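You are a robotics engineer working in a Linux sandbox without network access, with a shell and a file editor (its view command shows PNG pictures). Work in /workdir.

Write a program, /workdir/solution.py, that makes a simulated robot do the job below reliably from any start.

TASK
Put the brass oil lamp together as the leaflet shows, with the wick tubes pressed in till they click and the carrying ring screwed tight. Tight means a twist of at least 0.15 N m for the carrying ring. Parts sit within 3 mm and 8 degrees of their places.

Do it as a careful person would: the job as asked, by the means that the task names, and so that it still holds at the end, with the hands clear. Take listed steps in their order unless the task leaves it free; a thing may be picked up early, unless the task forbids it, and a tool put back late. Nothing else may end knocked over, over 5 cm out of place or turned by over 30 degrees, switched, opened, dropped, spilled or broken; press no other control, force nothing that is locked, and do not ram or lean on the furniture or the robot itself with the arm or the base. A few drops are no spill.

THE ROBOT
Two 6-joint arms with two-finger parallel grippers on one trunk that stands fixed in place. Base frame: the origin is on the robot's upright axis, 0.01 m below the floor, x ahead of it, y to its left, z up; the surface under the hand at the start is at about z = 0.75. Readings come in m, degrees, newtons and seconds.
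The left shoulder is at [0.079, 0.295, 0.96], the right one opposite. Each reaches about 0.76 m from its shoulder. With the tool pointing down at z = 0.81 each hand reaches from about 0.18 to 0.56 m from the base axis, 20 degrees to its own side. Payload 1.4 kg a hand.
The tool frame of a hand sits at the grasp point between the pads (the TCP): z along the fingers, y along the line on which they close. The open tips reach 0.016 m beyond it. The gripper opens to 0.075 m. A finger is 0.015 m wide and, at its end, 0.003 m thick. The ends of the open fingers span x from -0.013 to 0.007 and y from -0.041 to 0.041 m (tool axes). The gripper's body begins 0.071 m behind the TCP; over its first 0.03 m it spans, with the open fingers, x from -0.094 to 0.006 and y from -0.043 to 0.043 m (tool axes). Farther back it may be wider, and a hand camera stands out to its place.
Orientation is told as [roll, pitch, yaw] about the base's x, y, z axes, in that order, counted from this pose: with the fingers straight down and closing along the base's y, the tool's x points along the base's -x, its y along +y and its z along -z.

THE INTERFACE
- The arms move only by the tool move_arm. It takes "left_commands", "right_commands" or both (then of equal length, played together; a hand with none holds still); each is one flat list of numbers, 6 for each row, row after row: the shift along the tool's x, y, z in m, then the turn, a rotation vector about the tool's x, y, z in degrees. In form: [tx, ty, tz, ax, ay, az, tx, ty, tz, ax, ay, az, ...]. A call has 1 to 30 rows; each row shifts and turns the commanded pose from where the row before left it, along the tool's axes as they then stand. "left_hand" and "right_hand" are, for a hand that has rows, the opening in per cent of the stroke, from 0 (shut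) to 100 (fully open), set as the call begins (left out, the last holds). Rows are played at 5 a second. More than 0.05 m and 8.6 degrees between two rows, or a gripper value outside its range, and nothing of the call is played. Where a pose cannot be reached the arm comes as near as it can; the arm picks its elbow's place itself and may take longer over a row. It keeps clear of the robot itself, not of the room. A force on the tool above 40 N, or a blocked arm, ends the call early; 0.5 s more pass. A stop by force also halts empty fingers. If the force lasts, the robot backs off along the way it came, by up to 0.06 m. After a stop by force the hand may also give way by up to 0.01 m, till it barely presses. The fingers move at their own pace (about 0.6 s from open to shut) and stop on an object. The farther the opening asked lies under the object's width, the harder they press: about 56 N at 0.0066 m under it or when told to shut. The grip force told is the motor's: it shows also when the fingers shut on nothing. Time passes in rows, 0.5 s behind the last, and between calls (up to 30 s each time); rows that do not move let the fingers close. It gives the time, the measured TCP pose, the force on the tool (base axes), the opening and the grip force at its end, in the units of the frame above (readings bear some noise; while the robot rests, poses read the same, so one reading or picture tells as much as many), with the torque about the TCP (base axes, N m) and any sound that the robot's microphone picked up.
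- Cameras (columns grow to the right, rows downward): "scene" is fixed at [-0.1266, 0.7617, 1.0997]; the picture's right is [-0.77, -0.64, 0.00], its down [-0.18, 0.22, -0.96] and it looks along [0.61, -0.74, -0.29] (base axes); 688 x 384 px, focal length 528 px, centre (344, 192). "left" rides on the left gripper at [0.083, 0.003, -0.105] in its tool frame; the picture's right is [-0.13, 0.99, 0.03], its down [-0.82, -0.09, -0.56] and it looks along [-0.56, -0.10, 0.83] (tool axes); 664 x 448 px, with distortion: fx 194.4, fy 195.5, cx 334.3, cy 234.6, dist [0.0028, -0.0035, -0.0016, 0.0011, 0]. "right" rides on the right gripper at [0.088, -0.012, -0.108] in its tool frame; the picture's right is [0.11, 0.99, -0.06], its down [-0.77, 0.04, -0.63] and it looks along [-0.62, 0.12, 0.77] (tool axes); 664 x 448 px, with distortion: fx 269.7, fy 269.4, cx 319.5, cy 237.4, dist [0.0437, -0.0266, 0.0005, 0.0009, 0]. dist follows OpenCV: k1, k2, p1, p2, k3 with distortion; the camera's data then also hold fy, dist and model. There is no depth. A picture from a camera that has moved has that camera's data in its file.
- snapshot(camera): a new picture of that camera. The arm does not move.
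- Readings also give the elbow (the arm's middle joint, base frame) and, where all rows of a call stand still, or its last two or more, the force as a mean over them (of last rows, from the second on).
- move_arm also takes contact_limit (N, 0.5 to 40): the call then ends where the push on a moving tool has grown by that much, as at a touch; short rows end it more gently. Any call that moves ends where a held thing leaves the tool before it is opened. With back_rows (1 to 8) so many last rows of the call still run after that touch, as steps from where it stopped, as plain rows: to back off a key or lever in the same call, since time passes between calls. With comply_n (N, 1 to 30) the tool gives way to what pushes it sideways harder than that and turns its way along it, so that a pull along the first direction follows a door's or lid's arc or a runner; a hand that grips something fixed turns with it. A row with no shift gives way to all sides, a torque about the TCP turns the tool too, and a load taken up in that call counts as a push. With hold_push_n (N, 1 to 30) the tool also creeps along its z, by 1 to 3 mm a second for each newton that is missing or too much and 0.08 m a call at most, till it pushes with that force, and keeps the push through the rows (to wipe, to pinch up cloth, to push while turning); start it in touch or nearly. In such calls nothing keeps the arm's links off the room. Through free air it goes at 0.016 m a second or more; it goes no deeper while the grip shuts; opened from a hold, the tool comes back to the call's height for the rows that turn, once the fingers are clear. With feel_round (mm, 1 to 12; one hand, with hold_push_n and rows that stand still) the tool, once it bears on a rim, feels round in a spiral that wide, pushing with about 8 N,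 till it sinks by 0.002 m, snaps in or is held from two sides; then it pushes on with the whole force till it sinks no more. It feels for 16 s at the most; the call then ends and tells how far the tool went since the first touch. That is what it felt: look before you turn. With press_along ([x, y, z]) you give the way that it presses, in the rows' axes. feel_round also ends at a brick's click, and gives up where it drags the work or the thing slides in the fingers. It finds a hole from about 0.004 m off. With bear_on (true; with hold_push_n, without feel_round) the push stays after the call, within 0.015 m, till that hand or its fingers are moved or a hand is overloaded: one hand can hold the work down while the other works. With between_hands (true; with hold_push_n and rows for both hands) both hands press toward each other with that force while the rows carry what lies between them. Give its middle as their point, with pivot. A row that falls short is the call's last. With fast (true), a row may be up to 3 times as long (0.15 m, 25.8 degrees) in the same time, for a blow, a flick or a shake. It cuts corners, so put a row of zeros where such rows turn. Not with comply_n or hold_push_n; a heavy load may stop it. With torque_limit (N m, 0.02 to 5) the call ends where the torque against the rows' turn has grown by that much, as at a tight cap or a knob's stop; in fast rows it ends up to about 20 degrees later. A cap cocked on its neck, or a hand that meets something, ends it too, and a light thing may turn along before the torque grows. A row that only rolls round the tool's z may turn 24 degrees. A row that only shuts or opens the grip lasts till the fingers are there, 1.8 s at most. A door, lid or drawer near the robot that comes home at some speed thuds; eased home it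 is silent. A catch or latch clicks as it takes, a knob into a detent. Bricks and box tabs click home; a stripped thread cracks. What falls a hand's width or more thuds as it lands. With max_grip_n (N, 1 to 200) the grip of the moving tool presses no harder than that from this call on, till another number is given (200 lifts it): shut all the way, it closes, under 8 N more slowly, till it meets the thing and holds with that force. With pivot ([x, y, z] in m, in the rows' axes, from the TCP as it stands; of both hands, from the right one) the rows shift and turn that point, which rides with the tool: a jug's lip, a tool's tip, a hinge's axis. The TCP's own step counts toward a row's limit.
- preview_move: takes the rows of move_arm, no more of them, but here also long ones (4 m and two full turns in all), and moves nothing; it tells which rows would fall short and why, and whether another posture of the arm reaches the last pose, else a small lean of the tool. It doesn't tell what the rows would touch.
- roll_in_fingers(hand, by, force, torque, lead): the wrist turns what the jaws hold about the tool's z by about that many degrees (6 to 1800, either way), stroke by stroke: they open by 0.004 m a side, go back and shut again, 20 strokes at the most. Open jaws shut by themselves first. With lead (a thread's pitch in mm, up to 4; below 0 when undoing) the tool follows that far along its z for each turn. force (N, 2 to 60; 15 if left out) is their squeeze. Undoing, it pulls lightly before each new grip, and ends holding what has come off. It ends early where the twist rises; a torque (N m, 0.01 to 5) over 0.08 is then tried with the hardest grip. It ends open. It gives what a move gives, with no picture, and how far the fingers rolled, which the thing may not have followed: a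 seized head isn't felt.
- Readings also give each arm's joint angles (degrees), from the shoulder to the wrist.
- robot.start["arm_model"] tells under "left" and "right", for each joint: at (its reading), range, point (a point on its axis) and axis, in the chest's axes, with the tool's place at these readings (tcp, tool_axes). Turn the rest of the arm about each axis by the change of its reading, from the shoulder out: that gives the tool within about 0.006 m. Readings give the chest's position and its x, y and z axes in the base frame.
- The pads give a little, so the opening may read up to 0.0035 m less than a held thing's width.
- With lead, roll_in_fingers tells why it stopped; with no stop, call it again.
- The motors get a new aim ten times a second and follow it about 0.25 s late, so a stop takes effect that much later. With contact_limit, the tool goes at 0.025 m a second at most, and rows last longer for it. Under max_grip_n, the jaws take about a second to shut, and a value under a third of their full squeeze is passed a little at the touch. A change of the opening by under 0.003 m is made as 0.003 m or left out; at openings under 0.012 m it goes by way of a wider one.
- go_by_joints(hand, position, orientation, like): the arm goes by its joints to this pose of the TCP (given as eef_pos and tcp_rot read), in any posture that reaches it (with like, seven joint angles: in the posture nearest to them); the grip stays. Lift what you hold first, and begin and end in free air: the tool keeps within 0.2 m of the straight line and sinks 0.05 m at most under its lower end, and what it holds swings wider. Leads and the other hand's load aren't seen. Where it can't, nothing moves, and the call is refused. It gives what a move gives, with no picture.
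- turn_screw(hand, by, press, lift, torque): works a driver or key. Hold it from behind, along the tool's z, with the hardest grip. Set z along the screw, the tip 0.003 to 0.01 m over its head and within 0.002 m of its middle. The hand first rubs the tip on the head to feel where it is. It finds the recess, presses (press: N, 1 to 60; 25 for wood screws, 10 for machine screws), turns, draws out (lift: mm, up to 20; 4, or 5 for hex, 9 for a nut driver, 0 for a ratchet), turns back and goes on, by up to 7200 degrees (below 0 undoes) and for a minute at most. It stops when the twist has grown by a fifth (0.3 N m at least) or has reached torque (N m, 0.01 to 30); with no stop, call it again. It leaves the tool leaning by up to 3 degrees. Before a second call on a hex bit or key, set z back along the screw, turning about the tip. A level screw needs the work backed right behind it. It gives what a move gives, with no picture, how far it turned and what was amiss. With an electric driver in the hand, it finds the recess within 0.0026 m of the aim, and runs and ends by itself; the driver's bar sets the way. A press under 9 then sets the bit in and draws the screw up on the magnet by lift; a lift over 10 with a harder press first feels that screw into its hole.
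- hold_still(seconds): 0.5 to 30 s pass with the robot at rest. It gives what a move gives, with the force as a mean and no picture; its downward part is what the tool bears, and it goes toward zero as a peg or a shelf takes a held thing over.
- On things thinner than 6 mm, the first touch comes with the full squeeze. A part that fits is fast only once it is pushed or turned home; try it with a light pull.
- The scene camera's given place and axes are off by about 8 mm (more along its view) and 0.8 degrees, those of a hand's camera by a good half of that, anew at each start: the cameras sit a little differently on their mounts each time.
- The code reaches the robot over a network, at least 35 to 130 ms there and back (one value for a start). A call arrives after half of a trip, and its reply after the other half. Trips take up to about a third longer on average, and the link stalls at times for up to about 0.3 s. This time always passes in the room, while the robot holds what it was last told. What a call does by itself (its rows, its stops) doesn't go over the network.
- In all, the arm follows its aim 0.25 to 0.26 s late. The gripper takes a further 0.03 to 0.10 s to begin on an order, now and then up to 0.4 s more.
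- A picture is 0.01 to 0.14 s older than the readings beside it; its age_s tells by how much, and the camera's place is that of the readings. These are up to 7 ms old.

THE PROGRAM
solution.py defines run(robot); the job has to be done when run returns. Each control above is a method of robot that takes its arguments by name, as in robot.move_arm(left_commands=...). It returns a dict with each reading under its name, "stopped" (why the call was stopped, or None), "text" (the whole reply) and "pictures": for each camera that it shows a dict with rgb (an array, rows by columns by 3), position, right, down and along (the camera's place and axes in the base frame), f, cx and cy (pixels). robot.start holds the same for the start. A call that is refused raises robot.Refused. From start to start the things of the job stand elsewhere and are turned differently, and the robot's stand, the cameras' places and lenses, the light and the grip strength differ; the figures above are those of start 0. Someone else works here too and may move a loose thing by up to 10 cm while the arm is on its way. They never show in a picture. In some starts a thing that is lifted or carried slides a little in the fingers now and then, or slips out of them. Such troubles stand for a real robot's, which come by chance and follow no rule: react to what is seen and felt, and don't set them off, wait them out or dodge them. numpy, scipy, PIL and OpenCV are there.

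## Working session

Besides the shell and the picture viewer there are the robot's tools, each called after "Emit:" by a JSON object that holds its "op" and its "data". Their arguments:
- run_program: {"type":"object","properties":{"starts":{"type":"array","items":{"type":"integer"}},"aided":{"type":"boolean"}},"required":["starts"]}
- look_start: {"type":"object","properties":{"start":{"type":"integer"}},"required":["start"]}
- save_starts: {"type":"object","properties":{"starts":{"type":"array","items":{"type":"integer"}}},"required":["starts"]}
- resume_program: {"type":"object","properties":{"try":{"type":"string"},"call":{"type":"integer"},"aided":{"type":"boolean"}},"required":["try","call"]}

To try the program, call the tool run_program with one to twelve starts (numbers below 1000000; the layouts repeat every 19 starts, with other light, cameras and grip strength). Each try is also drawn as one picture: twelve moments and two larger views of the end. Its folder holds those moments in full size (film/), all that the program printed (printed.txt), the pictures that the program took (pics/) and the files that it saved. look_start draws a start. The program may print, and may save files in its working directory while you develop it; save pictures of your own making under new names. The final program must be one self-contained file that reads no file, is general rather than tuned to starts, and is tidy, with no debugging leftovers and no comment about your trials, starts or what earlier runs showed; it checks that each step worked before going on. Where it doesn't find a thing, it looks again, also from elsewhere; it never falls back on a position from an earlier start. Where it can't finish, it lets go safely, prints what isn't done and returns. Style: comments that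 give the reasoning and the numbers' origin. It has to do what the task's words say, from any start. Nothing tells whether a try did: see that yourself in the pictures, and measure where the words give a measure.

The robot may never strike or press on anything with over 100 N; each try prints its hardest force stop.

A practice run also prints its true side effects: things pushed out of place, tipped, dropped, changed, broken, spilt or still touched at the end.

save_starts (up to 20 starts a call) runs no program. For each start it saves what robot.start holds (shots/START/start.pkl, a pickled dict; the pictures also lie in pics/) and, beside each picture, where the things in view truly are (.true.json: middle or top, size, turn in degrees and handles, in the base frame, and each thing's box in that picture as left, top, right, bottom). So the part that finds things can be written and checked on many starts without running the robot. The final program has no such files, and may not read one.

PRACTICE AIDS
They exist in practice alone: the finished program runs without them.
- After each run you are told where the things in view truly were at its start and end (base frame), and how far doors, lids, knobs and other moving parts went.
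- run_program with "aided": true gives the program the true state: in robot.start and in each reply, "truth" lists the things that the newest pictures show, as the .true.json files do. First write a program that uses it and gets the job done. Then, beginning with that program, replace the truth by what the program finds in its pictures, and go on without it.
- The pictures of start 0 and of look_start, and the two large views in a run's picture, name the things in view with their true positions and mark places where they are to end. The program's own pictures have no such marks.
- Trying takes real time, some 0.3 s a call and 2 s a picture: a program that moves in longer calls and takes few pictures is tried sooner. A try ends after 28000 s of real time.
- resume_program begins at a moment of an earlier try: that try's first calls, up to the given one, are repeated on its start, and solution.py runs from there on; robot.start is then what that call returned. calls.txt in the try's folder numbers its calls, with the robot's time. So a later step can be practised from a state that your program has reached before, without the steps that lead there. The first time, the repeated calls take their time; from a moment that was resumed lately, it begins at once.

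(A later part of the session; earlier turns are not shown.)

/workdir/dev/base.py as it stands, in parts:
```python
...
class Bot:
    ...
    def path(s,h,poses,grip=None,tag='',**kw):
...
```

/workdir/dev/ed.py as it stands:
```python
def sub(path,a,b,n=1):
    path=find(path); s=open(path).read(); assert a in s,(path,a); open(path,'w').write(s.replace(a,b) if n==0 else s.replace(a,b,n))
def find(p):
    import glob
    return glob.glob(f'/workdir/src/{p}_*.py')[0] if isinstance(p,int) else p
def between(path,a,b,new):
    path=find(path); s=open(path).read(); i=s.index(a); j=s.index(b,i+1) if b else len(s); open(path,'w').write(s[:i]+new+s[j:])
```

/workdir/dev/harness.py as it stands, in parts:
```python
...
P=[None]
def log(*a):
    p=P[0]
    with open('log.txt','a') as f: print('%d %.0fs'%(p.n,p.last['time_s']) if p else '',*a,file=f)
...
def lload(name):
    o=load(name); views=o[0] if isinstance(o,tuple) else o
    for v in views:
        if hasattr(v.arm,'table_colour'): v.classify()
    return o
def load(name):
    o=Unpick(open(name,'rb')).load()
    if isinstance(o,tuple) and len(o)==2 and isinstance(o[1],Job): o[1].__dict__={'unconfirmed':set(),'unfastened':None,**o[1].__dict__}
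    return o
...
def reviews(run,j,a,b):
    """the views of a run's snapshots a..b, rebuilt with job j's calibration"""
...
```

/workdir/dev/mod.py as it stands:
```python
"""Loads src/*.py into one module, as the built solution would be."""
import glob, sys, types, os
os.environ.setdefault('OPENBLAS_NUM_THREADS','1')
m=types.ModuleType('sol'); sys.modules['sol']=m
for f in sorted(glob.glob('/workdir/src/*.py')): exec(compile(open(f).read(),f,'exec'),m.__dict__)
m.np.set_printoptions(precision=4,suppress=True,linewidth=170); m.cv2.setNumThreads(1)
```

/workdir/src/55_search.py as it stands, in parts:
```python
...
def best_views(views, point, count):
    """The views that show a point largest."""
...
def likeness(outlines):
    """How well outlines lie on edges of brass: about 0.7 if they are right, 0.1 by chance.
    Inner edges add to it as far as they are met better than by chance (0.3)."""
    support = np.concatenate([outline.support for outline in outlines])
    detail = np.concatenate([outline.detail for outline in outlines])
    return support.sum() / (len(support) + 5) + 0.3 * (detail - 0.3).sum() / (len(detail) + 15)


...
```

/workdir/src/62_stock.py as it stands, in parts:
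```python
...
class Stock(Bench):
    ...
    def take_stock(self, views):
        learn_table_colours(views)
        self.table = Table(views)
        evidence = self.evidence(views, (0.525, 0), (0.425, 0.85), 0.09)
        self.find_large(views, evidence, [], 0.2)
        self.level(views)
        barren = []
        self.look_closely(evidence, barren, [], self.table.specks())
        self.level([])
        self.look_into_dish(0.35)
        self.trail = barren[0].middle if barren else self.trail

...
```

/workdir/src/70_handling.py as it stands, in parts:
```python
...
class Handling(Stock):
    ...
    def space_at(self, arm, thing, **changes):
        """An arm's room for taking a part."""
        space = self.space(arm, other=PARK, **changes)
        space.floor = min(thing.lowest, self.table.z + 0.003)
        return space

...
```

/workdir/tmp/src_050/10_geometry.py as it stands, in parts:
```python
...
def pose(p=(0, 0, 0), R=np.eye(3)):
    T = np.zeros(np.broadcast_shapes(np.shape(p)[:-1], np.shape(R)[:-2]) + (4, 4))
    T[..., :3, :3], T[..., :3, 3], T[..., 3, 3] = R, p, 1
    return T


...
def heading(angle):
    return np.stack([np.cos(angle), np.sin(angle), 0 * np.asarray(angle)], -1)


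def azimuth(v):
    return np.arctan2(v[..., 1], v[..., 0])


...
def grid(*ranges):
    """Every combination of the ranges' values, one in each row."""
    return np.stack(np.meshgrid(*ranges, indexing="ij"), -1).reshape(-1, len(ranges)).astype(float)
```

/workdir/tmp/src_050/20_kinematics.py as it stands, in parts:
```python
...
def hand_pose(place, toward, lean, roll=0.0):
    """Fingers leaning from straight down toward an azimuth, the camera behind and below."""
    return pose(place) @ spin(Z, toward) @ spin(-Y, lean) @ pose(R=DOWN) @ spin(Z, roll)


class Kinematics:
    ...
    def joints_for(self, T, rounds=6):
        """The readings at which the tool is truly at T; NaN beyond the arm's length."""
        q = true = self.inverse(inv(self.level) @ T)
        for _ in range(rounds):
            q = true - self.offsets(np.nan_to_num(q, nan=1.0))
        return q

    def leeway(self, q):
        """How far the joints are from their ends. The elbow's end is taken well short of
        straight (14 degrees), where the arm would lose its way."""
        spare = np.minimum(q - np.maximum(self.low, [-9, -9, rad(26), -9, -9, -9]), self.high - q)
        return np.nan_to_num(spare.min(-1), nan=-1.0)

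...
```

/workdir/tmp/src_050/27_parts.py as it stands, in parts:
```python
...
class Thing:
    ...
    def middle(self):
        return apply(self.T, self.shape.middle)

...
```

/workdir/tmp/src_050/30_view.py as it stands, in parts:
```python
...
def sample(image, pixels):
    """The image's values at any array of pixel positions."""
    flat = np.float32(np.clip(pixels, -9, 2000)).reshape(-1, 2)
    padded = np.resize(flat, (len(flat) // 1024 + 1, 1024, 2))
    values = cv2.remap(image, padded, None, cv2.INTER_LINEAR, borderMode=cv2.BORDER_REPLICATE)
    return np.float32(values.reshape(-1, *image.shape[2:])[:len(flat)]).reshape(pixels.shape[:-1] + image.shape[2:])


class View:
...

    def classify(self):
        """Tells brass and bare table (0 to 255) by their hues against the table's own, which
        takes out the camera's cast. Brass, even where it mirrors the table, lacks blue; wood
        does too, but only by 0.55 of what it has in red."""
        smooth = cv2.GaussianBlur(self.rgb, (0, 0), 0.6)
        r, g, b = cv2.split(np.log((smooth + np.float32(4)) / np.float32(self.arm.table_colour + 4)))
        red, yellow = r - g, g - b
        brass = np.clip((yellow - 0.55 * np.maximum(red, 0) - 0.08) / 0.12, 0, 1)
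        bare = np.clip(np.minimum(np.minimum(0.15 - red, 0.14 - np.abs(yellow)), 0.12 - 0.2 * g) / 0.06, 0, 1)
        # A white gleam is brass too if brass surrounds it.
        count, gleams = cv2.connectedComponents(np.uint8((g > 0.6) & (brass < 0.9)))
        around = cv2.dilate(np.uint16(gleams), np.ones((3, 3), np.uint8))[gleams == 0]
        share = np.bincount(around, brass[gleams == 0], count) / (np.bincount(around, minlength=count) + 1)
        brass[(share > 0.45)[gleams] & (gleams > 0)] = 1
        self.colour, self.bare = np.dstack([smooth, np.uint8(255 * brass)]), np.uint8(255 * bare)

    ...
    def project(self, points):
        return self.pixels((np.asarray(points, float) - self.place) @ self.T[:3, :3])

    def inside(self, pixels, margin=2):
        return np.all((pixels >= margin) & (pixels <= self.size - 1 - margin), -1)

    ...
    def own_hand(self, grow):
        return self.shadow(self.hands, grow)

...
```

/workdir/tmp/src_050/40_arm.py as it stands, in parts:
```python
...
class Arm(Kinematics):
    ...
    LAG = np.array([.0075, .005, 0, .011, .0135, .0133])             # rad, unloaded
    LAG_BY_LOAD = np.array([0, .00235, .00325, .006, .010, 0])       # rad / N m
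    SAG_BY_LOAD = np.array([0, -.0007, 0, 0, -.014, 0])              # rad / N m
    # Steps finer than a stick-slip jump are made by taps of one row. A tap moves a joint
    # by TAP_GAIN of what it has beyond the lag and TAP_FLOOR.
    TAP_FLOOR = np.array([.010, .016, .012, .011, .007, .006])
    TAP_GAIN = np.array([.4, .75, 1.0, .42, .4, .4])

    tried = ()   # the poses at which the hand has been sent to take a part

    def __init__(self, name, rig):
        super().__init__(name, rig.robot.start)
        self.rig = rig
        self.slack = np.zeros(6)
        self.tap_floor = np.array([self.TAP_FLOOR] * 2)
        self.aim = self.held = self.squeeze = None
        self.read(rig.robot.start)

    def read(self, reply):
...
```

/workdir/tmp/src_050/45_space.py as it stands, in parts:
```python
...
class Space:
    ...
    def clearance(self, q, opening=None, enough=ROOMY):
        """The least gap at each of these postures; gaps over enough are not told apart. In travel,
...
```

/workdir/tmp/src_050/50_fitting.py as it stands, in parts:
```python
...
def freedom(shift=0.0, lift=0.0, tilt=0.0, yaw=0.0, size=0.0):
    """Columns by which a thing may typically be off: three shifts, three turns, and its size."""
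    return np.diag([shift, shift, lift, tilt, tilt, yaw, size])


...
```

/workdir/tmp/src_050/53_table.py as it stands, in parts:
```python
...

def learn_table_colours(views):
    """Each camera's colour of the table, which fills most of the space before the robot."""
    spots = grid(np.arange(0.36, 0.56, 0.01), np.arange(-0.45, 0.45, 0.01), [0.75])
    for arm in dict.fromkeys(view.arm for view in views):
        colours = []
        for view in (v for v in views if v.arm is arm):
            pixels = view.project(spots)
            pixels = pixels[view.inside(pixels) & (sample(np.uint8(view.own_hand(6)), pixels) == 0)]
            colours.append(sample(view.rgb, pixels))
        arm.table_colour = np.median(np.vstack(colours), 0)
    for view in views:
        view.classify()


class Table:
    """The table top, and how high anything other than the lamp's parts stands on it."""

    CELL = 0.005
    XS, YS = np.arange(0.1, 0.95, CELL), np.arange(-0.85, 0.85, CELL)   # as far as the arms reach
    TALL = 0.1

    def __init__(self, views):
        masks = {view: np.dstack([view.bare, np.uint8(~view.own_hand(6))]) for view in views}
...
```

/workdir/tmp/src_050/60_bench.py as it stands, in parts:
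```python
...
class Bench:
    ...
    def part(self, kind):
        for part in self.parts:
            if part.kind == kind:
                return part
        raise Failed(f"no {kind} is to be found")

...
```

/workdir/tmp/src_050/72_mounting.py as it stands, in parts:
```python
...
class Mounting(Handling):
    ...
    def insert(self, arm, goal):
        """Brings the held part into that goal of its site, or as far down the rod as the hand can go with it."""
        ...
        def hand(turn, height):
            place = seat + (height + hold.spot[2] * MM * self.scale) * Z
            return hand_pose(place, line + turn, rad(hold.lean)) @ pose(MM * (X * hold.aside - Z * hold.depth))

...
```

```bash
cd /workdir/dev; cat > t_col2.py <<'E'
import pickle,numpy as np
D={**pickle.load(open('/workdir/tmp/col0.pkl','rb')),**pickle.load(open('/workdir/tmp/col1.pkl','rb'))}
def ry(c,tc):
    l=np.log((c+4.)/(tc+4)); return l[:,0]-l[:,1],l[:,1]-l[:,2],l[:,1]
if __name__=='__main__':
    rows=[]
    for (s,n),d in D.items():
        r,y,g=ry(d['B'],d['tc']); m=y-.55*np.maximum(r,0)-.14
        k=r>.3
        wr,wy,wg=ry(d['W'],d['tc']); w=wr>.25; wm=(wy-.55*wr-.14)[w]
        if w.sum()<20: wr=wy=wm=np.full(2,np.nan); w=slice(None)
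        rows.append((np.percentile(m[k],25),s,n[0],d['tc'].astype(int),np.median(r[k]),np.median(y[k]),np.median(m[k]),(m>0).mean(),np.median(wr[w]),np.median(wy[w]),np.median(wm),np.percentile(wm,90)))
    rows.sort()
    print('   start table | brass r y m25 m50 share | wood r y m50 m90')
    for x in rows[:16]+rows[20:-8:10]+rows[-8:]: print('%3d %s %s | %.2f %.2f %5.2f %5.2f %.2f | %.2f %.2f %5.2f %5.2f'%(x[1],x[2],x[3],x[4],x[5],x[0],x[6],x[7],*x[8:]))
E
python t_col2.py
```

```text
   start table | brass r y m25 m50 share | wood r y m50 m90
 84 r [58 73 49] | 0.47 0.48  0.03  0.08 0.73 | 0.38 0.01 -0.34 -0.32
 85 l [61 70 48] | 0.49 0.61  0.06  0.21 0.84 | 0.38 0.07 -0.28 -0.25
 98 l [53 66 42] | 0.52 0.59  0.07  0.16 0.81 | 0.45 0.02 -0.37 -0.34
 98 r [59 71 47] | 0.46 0.56  0.08  0.17 0.80 | 0.38 0.02 -0.34 -0.31
 11 l [64 68 52] | 0.43 0.53  0.08  0.16 0.85 | 0.33 0.09 -0.23 -0.20
 83 l [52 71 54] | 0.49 0.57  0.09  0.16 0.82 | 0.44 0.02 -0.36 -0.34
 94 l [59 73 55] | 0.54 0.57  0.09  0.13 0.85 | 0.43 0.02 -0.36 -0.33
 84 l [64 80 55] | 0.50 0.55  0.09  0.13 0.84 | 0.42 0.02 -0.35 -0.33
 46 l [63 71 53] | 0.47 0.53  0.09  0.13 0.84 | 0.37 0.05 -0.29 -0.27
  9 l [65 83 64] | 0.50 0.59  0.10  0.17 0.86 | 0.39 0.06 -0.30 -0.28
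 46 r [60 72 56] | 0.45 0.55  0.12  0.16 0.83 | 0.35 0.07 -0.27 -0.24
  7 l [61 77 62] | 0.54 0.64  0.13  0.21 0.86 | 0.45 0.12 -0.26 -0.24
 13 l [45 56 43] | 0.48 0.64  0.13  0.24 0.88 | 0.41 0.13 -0.24 -0.21
 60 r [59 69 51] | 0.40 0.57  0.13  0.21 0.85 | 0.34 0.08 -0.25 -0.22
 91 r [64 82 58] | 0.47 0.65  0.13  0.25 0.84 | 0.38 0.09 -0.26 -0.23
 65 l [62 68 50] | 0.43 0.57  0.14  0.20 0.88 | 0.30 0.09 -0.21 -0.19
 57 l [55 69 55] | 0.56 0.71  0.14  0.27 0.89 | 0.43 0.13 -0.25 -0.23
 58 l [57 68 48] | 0.46 0.65  0.18  0.26 0.85 | 0.41 0.08 -0.28 -0.26
 54 r [63 78 61] | 0.41 0.63  0.21  0.27 0.89 | 0.33 0.08 -0.25 -0.21
 85 r [54 63 44] | 0.47 0.80  0.23  0.41 0.86 | 0.35 0.09 -0.24 -0.21
 56 r [60 69 55] | 0.41 0.69  0.25  0.33 0.91 | 0.30 0.20 -0.11 -0.08
 57 r [54 65 55] | 0.53 0.86  0.28  0.43 0.94 | 0.42 0.22 -0.15 -0.13
 52 r [44 57 45] | 0.55 0.95  0.31  0.51 0.91 | 0.49 0.18 -0.23 -0.20
 97 r [56 71 56] | 0.44 0.87  0.33  0.48 0.94 | 0.37 0.25 -0.09 -0.06
 93 r [72 80 57] | 0.50 1.01  0.39  0.60 0.91 | 0.38 0.22 -0.13 -0.08
 62 l [41 53 38] | 0.46 0.95  0.42  0.56 0.90 | 0.43 0.19 -0.19 -0.16
 92 l [64 74 54] | 0.46 0.93  0.43  0.54 0.92 | 0.37 0.24 -0.10 -0.06
  2 l [67 73 54] | 0.48 0.92  0.43  0.52 0.94 | 0.39 0.27 -0.08 -0.04
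  3 l [48 61 49] | 0.59 1.02  0.44  0.55 0.95 | 0.45 0.24 -0.14 -0.11
 86 r [66 80 63] | 0.47 0.95  0.44  0.55 0.89 | 0.38 0.22 -0.13 -0.07
 59 l [63 77 62] | 0.46 1.00  0.46  0.61 0.94 | 0.44 0.25 -0.13 -0.10
  0 r [51 65 54] | 0.44 1.05  0.46  0.66 0.95 | 0.38 0.23 -0.12 -0.09
 96 r [73 83 67] | 0.45 0.99  0.49  0.60 0.89 | 0.33 0.28 -0.04  0.00
```

```bash
cd /workdir/dev; grep -n "table_colour" ../src/*.py; PYTHONPATH=. python - <<'E'
from ed import *
between(30,'    def classify(self):','        bare = np.clip','''    def hues(self, colours):
        """Redness, yellowness and brightness against the table's own colour, which takes out the camera's cast."""
        r, g, b = np.moveaxis(np.log((colours + np.float32(4)) / np.float32(self.arm.table_colour + 4)), -1, 0)
        return r - g, g - b, g

    def colours_at(self, points):
        """The colours of those of the points that are in the picture, and not behind the hand."""
        pixels = self.project(points)
        return sample(self.rgb, pixels[self.inside(pixels) & (sample(np.uint8(self.own_hand(6)), pixels) == 0)])

    def classify(self):
        """Tells brass and bare table (0 to 255). Brass, even where it mirrors the table, is yellower
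        than the table, and yellower than wood that is as red."""
        smooth = cv2.GaussianBlur(self.rgb, (0, 0), 0.6)
        red, yellow, g = self.hues(smooth)
        brass = np.clip((yellow - self.arm.wood_hue * np.maximum(red, 0) - 0.08) / 0.12, 0, 1)
''')
between(53,'def learn_table_colours','class Table','''def learn_table_colours(views):
    """Each camera's colour of the table, which fills most of the space before the robot."""
    spots = grid(np.arange(0.36, 0.56, 0.01), np.arange(-0.45, 0.45, 0.01), [0.75])
    for arm in {view.arm for view in views}:
        arm.table_colour = np.median(np.vstack([view.colours_at(spots) for view in views if view.arm is arm]), 0)
    for view in views:
        view.classify()


def learn_wood_hues(views, table):
    """How yellow, for its redness, wood is at most in each camera. The wooden holders make up about
    the least yellow third of what is reddish on the table; 0.05 is added for their grain."""
    spots = table.spots[((table.heights > 0.008) & (table.margin > 0.01)).ravel()]
    spots = np.c_[spots, np.full(len(spots), table.z + 0.012)]
    for arm in {view.arm for view in views}:
        red, yellow, _ = np.hstack([view.hues(view.colours_at(spots)) for view in views if view.arm is arm])
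        arm.wood_hue = float(np.clip(np.percentile(((yellow + 0.05) / red.clip(0.25))[red > 0.25], 17), 0.15, 1))
    for view in views:
        view.classify()


''')
sub(62,'''        self.table = Table(views)
''','''        self.table = Table(views)
        learn_wood_hues(views, self.table)
        log('wood', [round(arm.wood_hue, 2) for arm in self.arms])
''')
sub(40,'''    tried = ()   # the poses at which the hand has been sent to take a part
''','''    tried = ()                           # the poses at which the hand has been sent to take a part
    table_colour, wood_hue = None, 0.55   # as its camera shows them; both are learnt from the survey
''')
E
sed -i "s/if hasattr(v.arm,'table_colour')/if v.arm.table_colour is not None/" harness.py
cat > t_col3.py <<'E'
import sys; sys.path.insert(0,'/workdir/dev')
from rect import *
from t_col2 import D,ry
P[0]=None
for s in sorted({s for s,_ in D}):
    if s%2!=int(sys.argv[1]): continue
    run=D[s,'left']['run']
    n,j=load(f'/workdir/runs/{run}/ck_stock.pkl'); vs=load(glob.glob(f'/workdir/runs/{run}/d_*_survey.pkl')[0])
    learn_table_colours(vs); learn_wood_hues(vs,Table(vs))
    for arm in {v.arm for v in vs}:
        d=D[s,arm.name]; r,y,g=ry(d['B'],d['tc']); m=(y-arm.wood_hue*np.maximum(r,0)-.14); wr,wy,_=ry(d['W'],d['tc']); w=(wy-arm.wood_hue*wr-.14)[wr>.25]
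        print(s,arm.name[0],'%.2f | brass25 %.2f share %.2f | wood50 %.2f wood90 %.2f'%(arm.wood_hue,np.percentile(m[r>.3],25),(m>0).mean(),*(np.percentile(w,[50,90]) if len(w)>20 else (np.nan,)*2)),flush=True)
E
(timeout 560 python t_col3.py 0 > ../tmp/c0.txt &  timeout 560 python t_col3.py 1 > ../tmp/c1.txt; wait) 2>&1 | tail; cat ../tmp/c[01].txt | awk '{print $3,$6,$8,$11,$13}' | python -c "
import sys,numpy as np; a=np.loadtxt(sys.stdin); print(len(a)); print(np.nanpercentile(a,[0,5,50,95,100],axis=0).round(2))"
```

```text
../src/30_view.py:47:        r, g, b = cv2.split(np.log((smooth + np.float32(4)) / np.float32(self.arm.table_colour + 4)))
../src/53_table.py:3:def learn_table_colours(views):
../src/53_table.py:12:        arm.table_colour = np.median(np.vstack(colours), 0)
../src/55_search.py:145:    colours = np.array([sample(v.rgb, v.project([point]))[0] / v.arm.table_colour for v in views])
../src/62_stock.py:31:        learn_table_colours(views)
114
[[ 0.15  0.15  0.61 -0.19 -0.16]
 [ 0.15  0.17  0.86 -0.18 -0.16]
 [ 0.44  0.3   0.91 -0.17 -0.14]
 [ 0.72  0.42  0.94 -0.15 -0.12]
 [ 0.94  0.45  0.95 -0.14 -0.11]]
```

```bash
cd /workdir/dev; cat ../tmp/c[01].txt | sort -k8 -n | head -4; cat > t_col4.py <<'E'
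import sys; sys.path.insert(0,'/workdir/dev')
from rect import *
from t_col2 import D
P[0]=None
for s in map(int,sys.argv[1:]):
    run=D[s,'left']['run']
    n,j=load(f'/workdir/runs/{run}/ck_stock.pkl'); vs=load(glob.glob(f'/workdir/runs/{run}/d_*_survey.pkl')[0])
    learn_table_colours(vs); T=Table(vs)
    close=reviews(run,j,69,n)
    for new in (0,1):
        if new:
            learn_wood_hues(vs,T)
            for a in {v.arm for v in vs}: j.arms[a.name=='right'].wood_hue=a.wood_hue
            for v in close: v.classify()
        sc=[]
        for p in j.parts:
            q=copy.copy(p); vv=best_views(close if p.kind in SMALL else vs,p.middle,4)
            sc.append(likeness(fit(vv,[([q],freedom(.003,.003,.01,.1))],[o for o in j.parts if o is not p],.005)[0][0]))
        if not new: print(s,' '.join('%5s'%p.kind[:4] for p in j.parts))
        print('  ',' '.join('%5.2f'%x for x in sc),[round(a.wood_hue,2) for a in j.arms],flush=True)
        if s in(98,96): cv2.imwrite(f'/workdir/tmp/m{s}_{new}.png',np.hstack([np.dstack([v.colour[...,0]//2,v.bare//3,v.colour[...,3]])[::-1,::-1] for v in (vs[5],vs[21])]))
E
(python t_col4.py 98 84 94 > ../tmp/c0.txt &  python t_col4.py 96 97 91 > ../tmp/c1.txt; wait) 2>&1 | tail; cat ../tmp/c[01].txt; python -c "
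import cv2,numpy as np
cv2.imwrite('/workdir/tmp/o.png',np.vstack([cv2.imread(f'/workdir/tmp/m98_{k}.png') for k in (0,1)]))"
```

```text
82 l 0.66 | brass25 0.16 share 0.61 | wood50 -0.17 wood90 -0.14
82 r 0.74 | brass25 0.16 share 0.80 | wood50 -0.17 wood90 -0.14
4 r 0.67 | brass25 0.16 share 0.84 | wood50 -0.18 wood90 -0.16
63 r 0.70 | brass25 0.26 share 0.85 | wood50 -0.18 wood90 -0.15
98  foot  dish  font   arm  shie  shie  balu  ring   cap   cap  ball  tube  tube  tube  tube   cap   cap
    0.59  0.83  0.55  0.37  0.56  0.44  0.70  0.54  0.59  0.40  0.50  0.46  0.45  0.30  0.33  0.28  0.19 [0.55, 0.55]
    0.64  0.83  0.58  0.53  0.66  0.57  0.75  0.59  0.59  0.38  0.55  0.52  0.54  0.44  0.44  0.26  0.19 [0.15, 0.15]
84  foot  dish  font   arm  shie  shie  balu   lid  ring  ball   cap   cap   cap   cap  tube  tube  tube  tube
    0.60  0.91  0.50  0.45  0.30  0.39  0.78  0.79  0.46  0.69  0.72  0.69  0.69  0.69  0.50  0.57  0.57  0.56 [0.55, 0.55]
    0.70  0.92  0.57  0.63  0.47  0.47  0.77  0.84  0.53  0.67  0.72  0.71  0.69  0.69  0.58  0.62  0.59  0.65 [0.15, 0.15]
94  foot  dish  font   arm  shie  shie  balu   lid  ring  ball  tube   cap  tube   cap   cap  tube  tube   cap
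    0.63  0.85  0.58  0.49  0.53  0.63  0.72  0.88  0.68  0.65  0.61  0.61  0.58  0.58  0.56  0.70  0.64  0.17 [0.55, 0.55]
    0.68  0.93  0.57  0.66  0.61  0.73  0.79  0.87  0.71  0.63  0.61  0.62  0.55  0.57  0.54  0.66  0.58  0.16 [0.15, 0.23]
96  foot  dish  font   arm  shie  shie  balu   lid  ring  ball   cap   cap   cap   cap  tube  tube  tube  tube
    0.73  0.81  0.58  0.64  0.42  0.49  0.73  0.80  0.52  0.57  0.63  0.69  0.52  0.59  0.50  0.51  0.47  0.44 [0.55, 0.55]
    0.72  0.77  0.61  0.47  0.49  0.62  0.74  0.80  0.61  0.57  0.62  0.70  0.52  0.60  0.47  0.50  0.45  0.42 [0.7, 0.94]
97  foot  dish  font   arm  shie  shie  balu   lid  ring   cap   cap   cap   cap  tube  ball  tube  tube  tube
    0.58  0.93  0.60  0.60  0.67  0.66  0.85  0.88  0.65  0.65  0.59  0.61  0.66  0.56  0.72  0.54  0.60  0.56 [0.55, 0.55]
    0.59  0.93  0.60  0.57  0.64  0.63  0.85  0.88  0.62  0.65  0.60  0.61  0.65  0.55  0.71  0.54  0.59  0.57 [0.55, 0.73]
91  foot  dish  font   arm  shie  shie  balu   lid  ring  ball   cap   cap   cap   cap  tube  tube  tube  tube
    0.62  0.85  0.48  0.46  0.33  0.29  0.60  0.74  0.47  0.53  0.54  0.56  0.57  0.49  0.47  0.38  0.33  0.51 [0.55, 0.55]
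    0.62  0.84  0.50  0.64  0.47  0.44  0.62  0.82  0.47  0.55  0.58  0.63  0.63  0.58  0.55  0.49  0.42  0.59 [0.22, 0.31]
```

View /workdir/tmp/o.png

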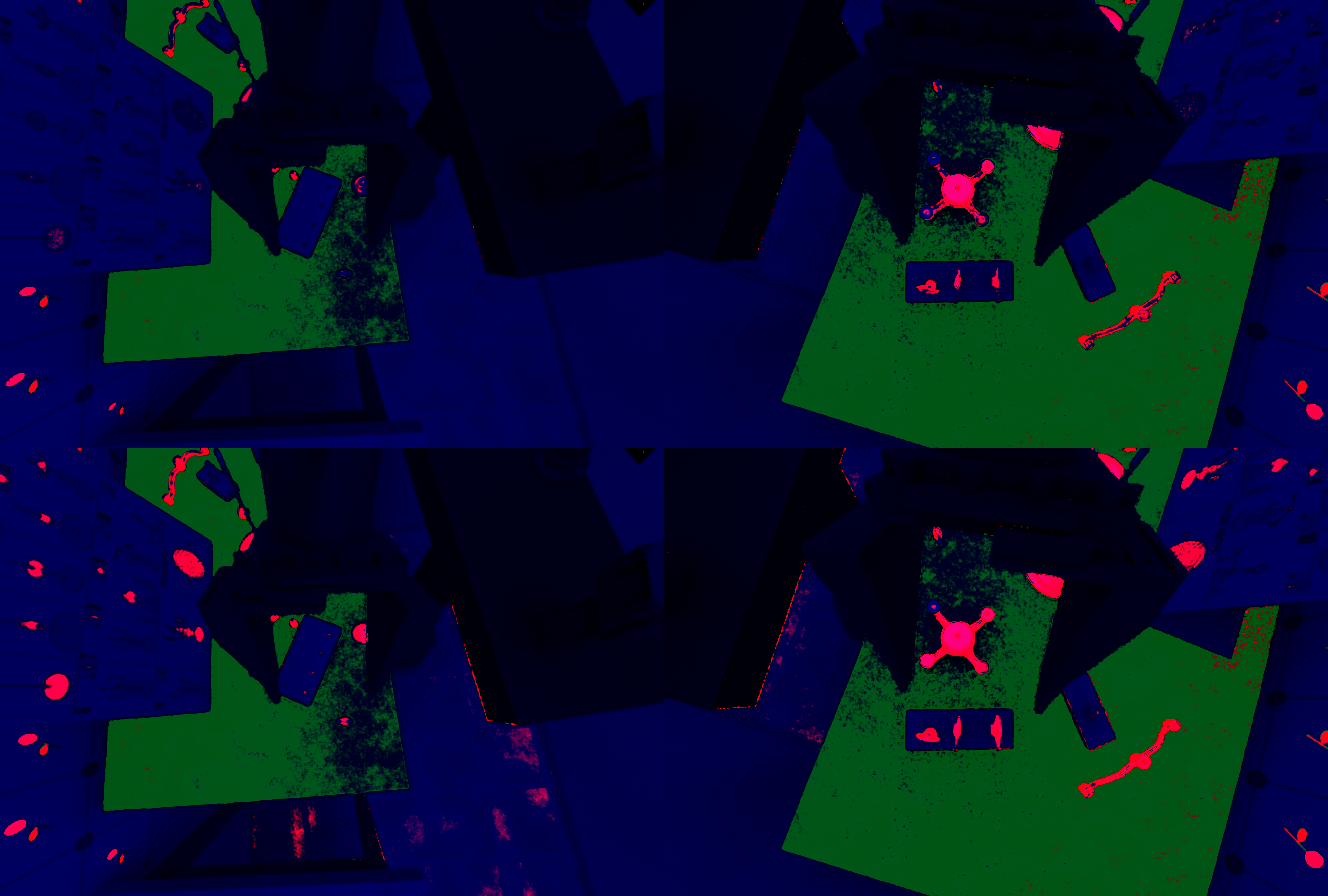

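```bash
cd /workdir/dev; PYTHONPATH=. python - <<'E'
from ed import *
between(53,'def learn_wood_hues','    for view in views:\n        view.classify()\n\n\nclass','''def learn_wood_hues(views, table):
    """How yellow, for its redness, wood is in each camera; that shifts with the table's own colour.
    The wooden holders make up about the least yellow third of what is reddish on the table."""
    spots = table.spots[((table.heights > 0.008) & (table.margin > 0.01)).ravel()]
    spots = np.c_[spots, np.full(len(spots), table.z + 0.012)]
    for arm in {view.arm for view in views}:
        red, yellow, _ = np.hstack([view.hues(view.colours_at(spots)) for view in views if view.arm is arm])
        hue = float(np.percentile((yellow[red > 0.25] + 0.05) / red[red > 0.25], 17))   # 0.05 for the grain
        arm.wood_hue = max(0.15, min(hue, 0.25 + hue / 2))   # very yellow wood leaves less room for brass
''')
E
sed -n 1,151p ../src/20_kinematics.py | grep -n -A22 "def inverse\|def leeway\|def joints_for" | cut -c1-170 | head -80; cat ../src/45_space.py | sed -n 1,62p
```

```text
74:    def inverse(self, T):
75-        """Joint angles (elbow up) of a faultless arm for a pose; NaN beyond its length."""
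76-        s = self.sign
77-        wrist = apply(T, (-self.ASIDE, 0, -self.TOOL)) - self.root
78-        turn = azimuth(wrist)
79-        T = spin(Z, -turn) @ T
80-        dip, side = np.arctan2(-T[..., 2, 2], T[..., 0, 2]), np.arcsin(np.clip(T[..., 1, 2], -1, 1))
81-        out = norm(wrist[..., :2], axis=-1) - 0.02 - self.WRIST * np.cos(dip)
82-        up = wrist[..., 2] + self.WRIST * np.sin(dip)
83-        fore = np.hypot(self.FORE, self.CRANK)
84-        c = (out ** 2 + up ** 2 - self.UPPER ** 2 - fore ** 2) / (2 * self.UPPER * fore)
85-        bend = np.arccos(np.where(np.abs(c) <= 1, c, np.nan))
86-        q2 = np.arctan2(out, up) - np.arctan2(fore * np.sin(bend), self.UPPER + fore * c)
87-        q3 = bend + np.arctan2(self.CRANK, self.FORE)
88-        roll = spin(Z, -side) @ spin(Y, -dip) @ T
89-        return np.stack([s * turn, q2, q3, dip - q2 - q3 + np.pi / 2, np.pi / 2 - s * side,
90-                         s * np.arctan2(roll[..., 2, 1], roll[..., 1, 1])], -1)
91-
92-    def gravity(self, q):
93-        """The joints' torques from the links' weights (kg, typical of an arm of this size)."""
94-        points, axes, T = self.chain(q)
95-        masses = np.array([1.47, 0.98, 0.47, 0.4, 0.6])
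96-        ends = np.concatenate([points[..., 2:5, :], points[..., 4:, :] + 0.1 * T[..., None, :3, 2]], -2)
--
130:    def joints_for(self, T, rounds=6):
131-        """The readings at which the tool is truly at T; NaN beyond the arm's length."""
132-        q = true = self.inverse(inv(self.level) @ T)
133-        for _ in range(rounds):
134-            q = true - self.offsets(np.nan_to_num(q, nan=1.0))
135-        return q
136-
137:    def leeway(self, q):
138-        """How far the joints are from their ends. The elbow's end is taken well short of
139-        straight (14 degrees), where the arm would lose its way."""
140-        spare = np.minimum(q - np.maximum(self.low, [-9, -9, rad(26), -9, -9, -9]), self.high - q)
141-        return np.nan_to_num(spare.min(-1), nan=-1.0)
142-
143-    def balls(self, q, hand):
144-        """Centres and radii of the hand's balls, and of some more that fill the links."""
145-        points, axes, T = self.chain(q + self.offsets(q))
146-        shoulder, elbow, fore, wrist = (points[..., k:k + 1, :] for k in (1, 2, 3, 4))
147-        crank = elbow + self.CRANK * unit(self.CRANK * (fore - elbow) + self.FORE * cross(fore - elbow, axes[..., 2:3, :]))
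148-        links = [shoulder + np.linspace(0.7, 1, 3)[:, None] * (elbow - shoulder),
149-                 crank + np.linspace(0.15, 1, 6)[:, None] * (fore - crank), wrist - 0.055 * self.sign * axes[..., 4:5, :]]
150-        centres = np.concatenate([apply(T, hand[:, :3])] + links, -2)
151-        return apply(self.level, centres), np.r_[hand[:, 3], np.full(10, 0.047)]
# ---------------------------------------------------------------- planning

class Space:
    """The room that one arm has, with its present load, among points and over the table."""

    ROOMY = 0.025   # kept in travel: a moving arm cuts corners by up to 15 mm
    APART = 0.018   # the robot stops an arm that comes within about 0.03 m of the other

    def __init__(self, arm, points, floor, load, other_postures):
        self.arm, self.floor = arm, floor
        self.tree = cKDTree(points, balanced_tree=False)
        self.load = np.zeros((0, 4)) if load is None else np.c_[load, np.full(len(load), MM)]
        other = arm.rig.other(arm)
        centres, radii = other.balls(other_postures, hand_balls(other.opening))
        shell = unit(np.delete(grid(*[(-1, 0, 1)] * 3), 13, 0))
        self.other = cKDTree((centres[..., None, :] + radii[:, None, None] * shell).reshape(-1, 3))

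    def distance(self, points, limit):
        return np.minimum(self.tree.query(points, distance_upper_bound=limit)[0],
                          self.other.query(points, distance_upper_bound=limit + self.APART)[0] - self.APART)

    def clearance(self, q, opening=None, enough=ROOMY):
        """The least gap at each of these postures; gaps over enough are not told apart. In travel,
        height counts for a third, which keeps the hand over any part that is not yet known."""
        hand = np.vstack([hand_balls(self.arm.opening if opening is None else opening), self.load])
        centres, radii = self.arm.balls(q, hand)
        gaps = np.empty(centres.shape[:-1])
        for kind in (radii < 0.008, radii >= 0.008):
            gaps[..., kind] = self.distance(centres[..., kind, :], radii[kind].max() + enough)
        height = (centres[..., 2] - radii - self.floor) / (3 if enough == self.ROOMY else 1)
        return np.minimum(np.minimum(gaps - radii, height).min(-1), enough)

    def passable(self, start, goal, opening):
        """Whether a sweep is free. Where an end is tight, the gap has to grow away from it."""
        count = 2 * len(self.arm.sweep(start, goal)) + 1
        shares = (1 - np.cos(np.linspace(0, np.pi, count))) / 2
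        path = start + np.outer(shares, goal - start)
        if self.clearance(path[count // 6::count // 3], opening, 0.002).min() <= 0:
            return False
        gaps, way = self.clearance(path, opening), 0.015 * (count - 5) * shares
        ends, ways = gaps[[[0], [-1]]], np.array([way, way[::-1]])
        wanted = np.minimum(ends + 0.4 * ways, np.maximum(ends, 0.004) + 0.12 * ways).min(0)
        return np.all(gaps >= np.minimum(0.8 * self.ROOMY, wanted - 0.2 * np.abs(wanted)))

    def stopovers(self, goal, opening, scatter):
        """Free postures that a route may lead through: raised ones, and some scattered round its ends."""
        start = self.arm.q
        lifts = [(0, -a, b, a - b - c, 0, 0) for a, b, c in
                 ((.12, 0, 0), (.25, -.05, 0), (.3, .3, 0), (.4, -.2, .3), (.7, .3, .1), (.7, -.1, .5), (0, -.4, .3))]
        nodes = [start + share * (goal - start) + lift for share in (0, 0.5, 1) for lift in lifts]
        nodes += [end + scatter * np.random.randn(6) for end in (start, goal) for _ in range(60) if scatter]
        nodes = np.clip(nodes, np.maximum(self.arm.low + 0.03, [-9, -0.6, 0.5, -9, -9, -9]), self.arm.high - 0.03)
        return nodes[self.clearance(nodes, opening) >= 0.8 * self.ROOMY]

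    def route(self, goal, opening, scatter):
        """The postures through which to sweep to a goal; None if it is blocked."""
        nodes = np.vstack([self.arm.q, goal, self.stopovers(goal, opening, scatter), PARK])
        lengths = norm((nodes[:, None] - nodes) * JOINT_COST, axis=2) + 0.05
        free = set()
        for _ in range(3 * len(nodes)):
            total, before = sparse.csgraph.dijkstra(lengths, indices=0, return_predecessors=True)
            if np.isinf(total[1]):
```

```bash
cd /workdir/dev; sed -n 1,30p ../src/20_kinematics.py | grep -n "UPPER\|TOOL"; cat > t_far.py <<'E'
import sys; sys.path.insert(0,'/workdir/dev')
from rect import *
P[0]=None
for run in('051_start91','039_start15'):
    n,j=load(f'/workdir/runs/{run}/ck_stock.pkl'); arm=j.arms[1]; ball=j.part('ball')
    print(run,ball.middle.round(3),'errors',(arm.errors[0]*1000).round(),'low',deg(arm.low).round(),'high',deg(arm.high).round(),norm((ball.middle-arm.root)[:2]))
    az=azimuth(ball.middle-arm.root); sp=j.space_at(arm,ball); free=j.space_at(arm,ball,without=[p for p in j.parts if p is not ball])
    for lean in range(44,84,4):
        d=np.arange(-.03,.08,.001)
        T=hand_pose(ball.at(0,0,12)+np.outer(d,heading(az)),az+0*d,rad(lean)+0*d)@pose(-.011*Z)
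        q=arm.joints_for(T); ok=arm.leeway(q)>.03; ok0=~np.isnan(q).any(1)&(q[:,2]+arm.errors[0][2]>rad(18))
        k=min(30,ok.nonzero()[0].max(initial=0))
        print(lean,'spare reach mm',round(d[ok].max(initial=-.099)*1000),round(d[ok0].max(initial=-.099)*1000),deg(q[k]).round(),'gap',(sp.clearance(q[k],.044,.008)*1000).round(1),(free.clearance(q[k],.044,.008)*1000).round(1))
E
python t_far.py; grep -h "plan ball" ../runs/0{39,4?}_start{15,34,53}/log.txt 2>/dev/null | cut -c1-150; sed -n 92,124p ../src/25_solids.py
```

```text
30:    UPPER, FORE, CRANK, WRIST, TOOL, ASIDE = 0.264, 0.245, 0.06, 0.074, 0.1663, 0.044
051_start91 [ 0.762 -0.153  0.757] errors [  0.   2.   5.  35.   5. -16.] low [-148.  -88.    2.  -88.    2. -118.] high [173. 118. 175.  88. 178. 118.] 0.7169570972961744
191 352s plan ball [ 0.762 -0.152  0.756] 0 ('right', 17.1, (0, 0, 16.5), 52, array([ 0.5  , -0.25 ,  0.746]), 0)
369 658s plan ball [ 0.504 -0.252  0.756] 0 ('right', 0.55, (0, 0, 11), 48, array([ 0.381, -0.099,  0.835]), 0)
430 750s plan ball [ 0.515 -0.329  0.756] 0 ('right', 0.54, (0, 0, 11), 48, array([ 0.381, -0.099,  0.836]), 0)
# The gripper in tool axes (mm), measured in the other hand's pictures. A finger is a wedge:
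# at each z it spans from its slanted back edge to x = 6, and has this thickness.
FINGER_Z, FINGER_BACK, FINGER_THICK = np.array(
    [(-66, -94, 25), (-53, -94, 24), (-33, -57, 15.5), (-10, -29, 6.5), (16, -5, 3)], float).T
FINGER = Solid([np.vstack([block((FINGER_BACK[i], 6), (0, FINGER_THICK[i]), [FINGER_Z[i]]) for i in (k, k + 1)])
                for k in range(4)])
FINGERS = FINGER, Solid([lump * (1, -1, 1) for lump in FINGER.lumps])
PALM = Solid([block((-94, 6), (-43, 43), (-65, -87)), lathed(29, -87, 29, -200) - 0.044 * X])
CAMERA = Solid([block((-20, 88), (-5, 5), (-118, -128)), block((74, 102), (-12, 12), (-107, -135))])
# The robot's body in the base frame, as the scene camera shows it: the plate that bears the arms (its
# front in pieces, as a camera sees only some of it), the pole between them, and the shoulders.
STAND = Solid([block((90, 166), (y, y + 86), (750, 860)) for y in range(-430, 430, 86)]
              + [block((-100, 90), (-430, 430), (857, 860)), lathed(35, 860, 35, 1400) - 0.045 * X]
              + [lathed(50, 860, 50, 1000) + (0.079, y, 0) for y in (-0.295, 0.295)])
OFF_LIMITS = thinned(STAND.surface, 0.005) + (0.015, 0, 0.012)   # the robot stops an arm this far from its body


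def hand_solids(tool, opening):
    return [(FINGERS[0], tool @ pose(Y * opening / 2)), (FINGERS[1], tool @ pose(-Y * opening / 2)), (PALM, tool)]


def hand_balls(opening):
    """Balls (x, y, z, radius) that fill the hand, for keeping it clear of things."""
    finger = []
    for z in (14.5, 11, 7, 3, -2, -8, -14, -22, -32, -44, -56):
        r = np.interp(z, FINGER_Z, FINGER_THICK) / 2
        back = np.interp(z, FINGER_Z, FINGER_BACK) + r
        finger += [(x, 500 * opening + r, z, r) for x in np.linspace(back, 6 - r, int(-back / (2 + r)) + 2)]
    finger = np.array(finger)
    return MM * np.vstack([finger, finger * (1, -1, 1, 1),
                           grid(np.linspace(-85, -3, 5), np.linspace(-34, 34, 5), [-77], [12]),
                           grid([-44], [0], [-110, -140, -175], [32]),
                           grid(np.arange(-5, 70, 10), [0], [-123], [7]), [(88, 0, -121, 17), (-85, 0, -98, 18)]])Traceback (most recent call last):
  File "/workdir/dev/t_far.py", line 13, in <module>
    print(lean,'spare reach mm',round(d[ok].max(initial=-.099)*1000),round(d[ok0].max(initial=-.099)*1000),deg(q[k]).round(),'gap',(sp.clearance(q[k],.044,.008)*1000).round(1),(free.clearance(q[k],.044,.008)*1000).round(1))
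                                                                                                                                    ~~~~~~~~~~~~^^^^^^^^^^^^^^^^
  File "/workdir/src/45_space.py", line 29, in clearance
    gaps[..., kind] = self.distance(centres[..., kind, :], radii[kind].max() + enough)
                      ~~~~~~~~~~~~~^^^^^^^^^^^^^^^^^^^^^^^^^^^^^^^^^^^^^^^^^^^^^^^^^^^
  File "/workdir/src/45_space.py", line 19, in distance
    return np.minimum(self.tree.query(points, distance_upper_bound=limit)[0],
                      ~~~~~~~~~~~~~~~^^^^^^^^^^^^^^^^^^^^^^^^^^^^^^^^^^^^
  File "scipy/spatial/_ckdtree.pyx", line 794, in scipy.spatial._ckdtree.cKDTree.query
ValueError: 'x' must be finite, check for nan or inf values
```

```bash
cd /workdir/dev; sed -i "s/d=np.arange(-.03,.08,.001)/d=np.arange(-.06,.08,.001)/; s/k=min(30,/k=min(60,/; s/for run in('051_start91','039_start15')/for run in('051_start91',)/" t_far.py; python t_far.py
```

```text
051_start91 [ 0.762 -0.153  0.757] errors [  0.   2.   5.  35.   5. -16.] low [-148.  -88.    2.  -88.    2. -118.] high [173. 118. 175.  88. 178. 118.] 0.7169570972961744
44 spare reach mm -41 -40 [12. 80. 30. 23. 90.  1.] gap 0.4 4.4
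48 spare reach mm -26 -26 [12. 82. 28. 18. 90.  1.] gap -6.2 4.4
52 spare reach mm -13 -12 [12. 83. 30. 12. 90.  1.] gap -12.9 4.4
56 spare reach mm 0 0 [12. 85. 28.  8. 90.  1.] gap -6.8 -4.5
60 spare reach mm 11 12 [12. 78. 46. -7. 90.  1.] gap -15.6 -15.6
64 spare reach mm 21 21 [ 12.  76.  54. -17.  90.   1.] gap -26.6 -26.6
68 spare reach mm 29 30 [ 12.  76.  59. -25.  90.   1.] gap -37.6 -37.6
72 spare reach mm 36 36 [ 12.  76.  62. -33.  90.   1.] gap -48.3 -48.3
76 spare reach mm 41 42 [ 12.  77.  65. -41.  90.   1.] gap -58.9 -58.9
80 spare reach mm 44 45 [ 12.  78.  66. -47.  90.   1.] gap -69.1 -69.1
```

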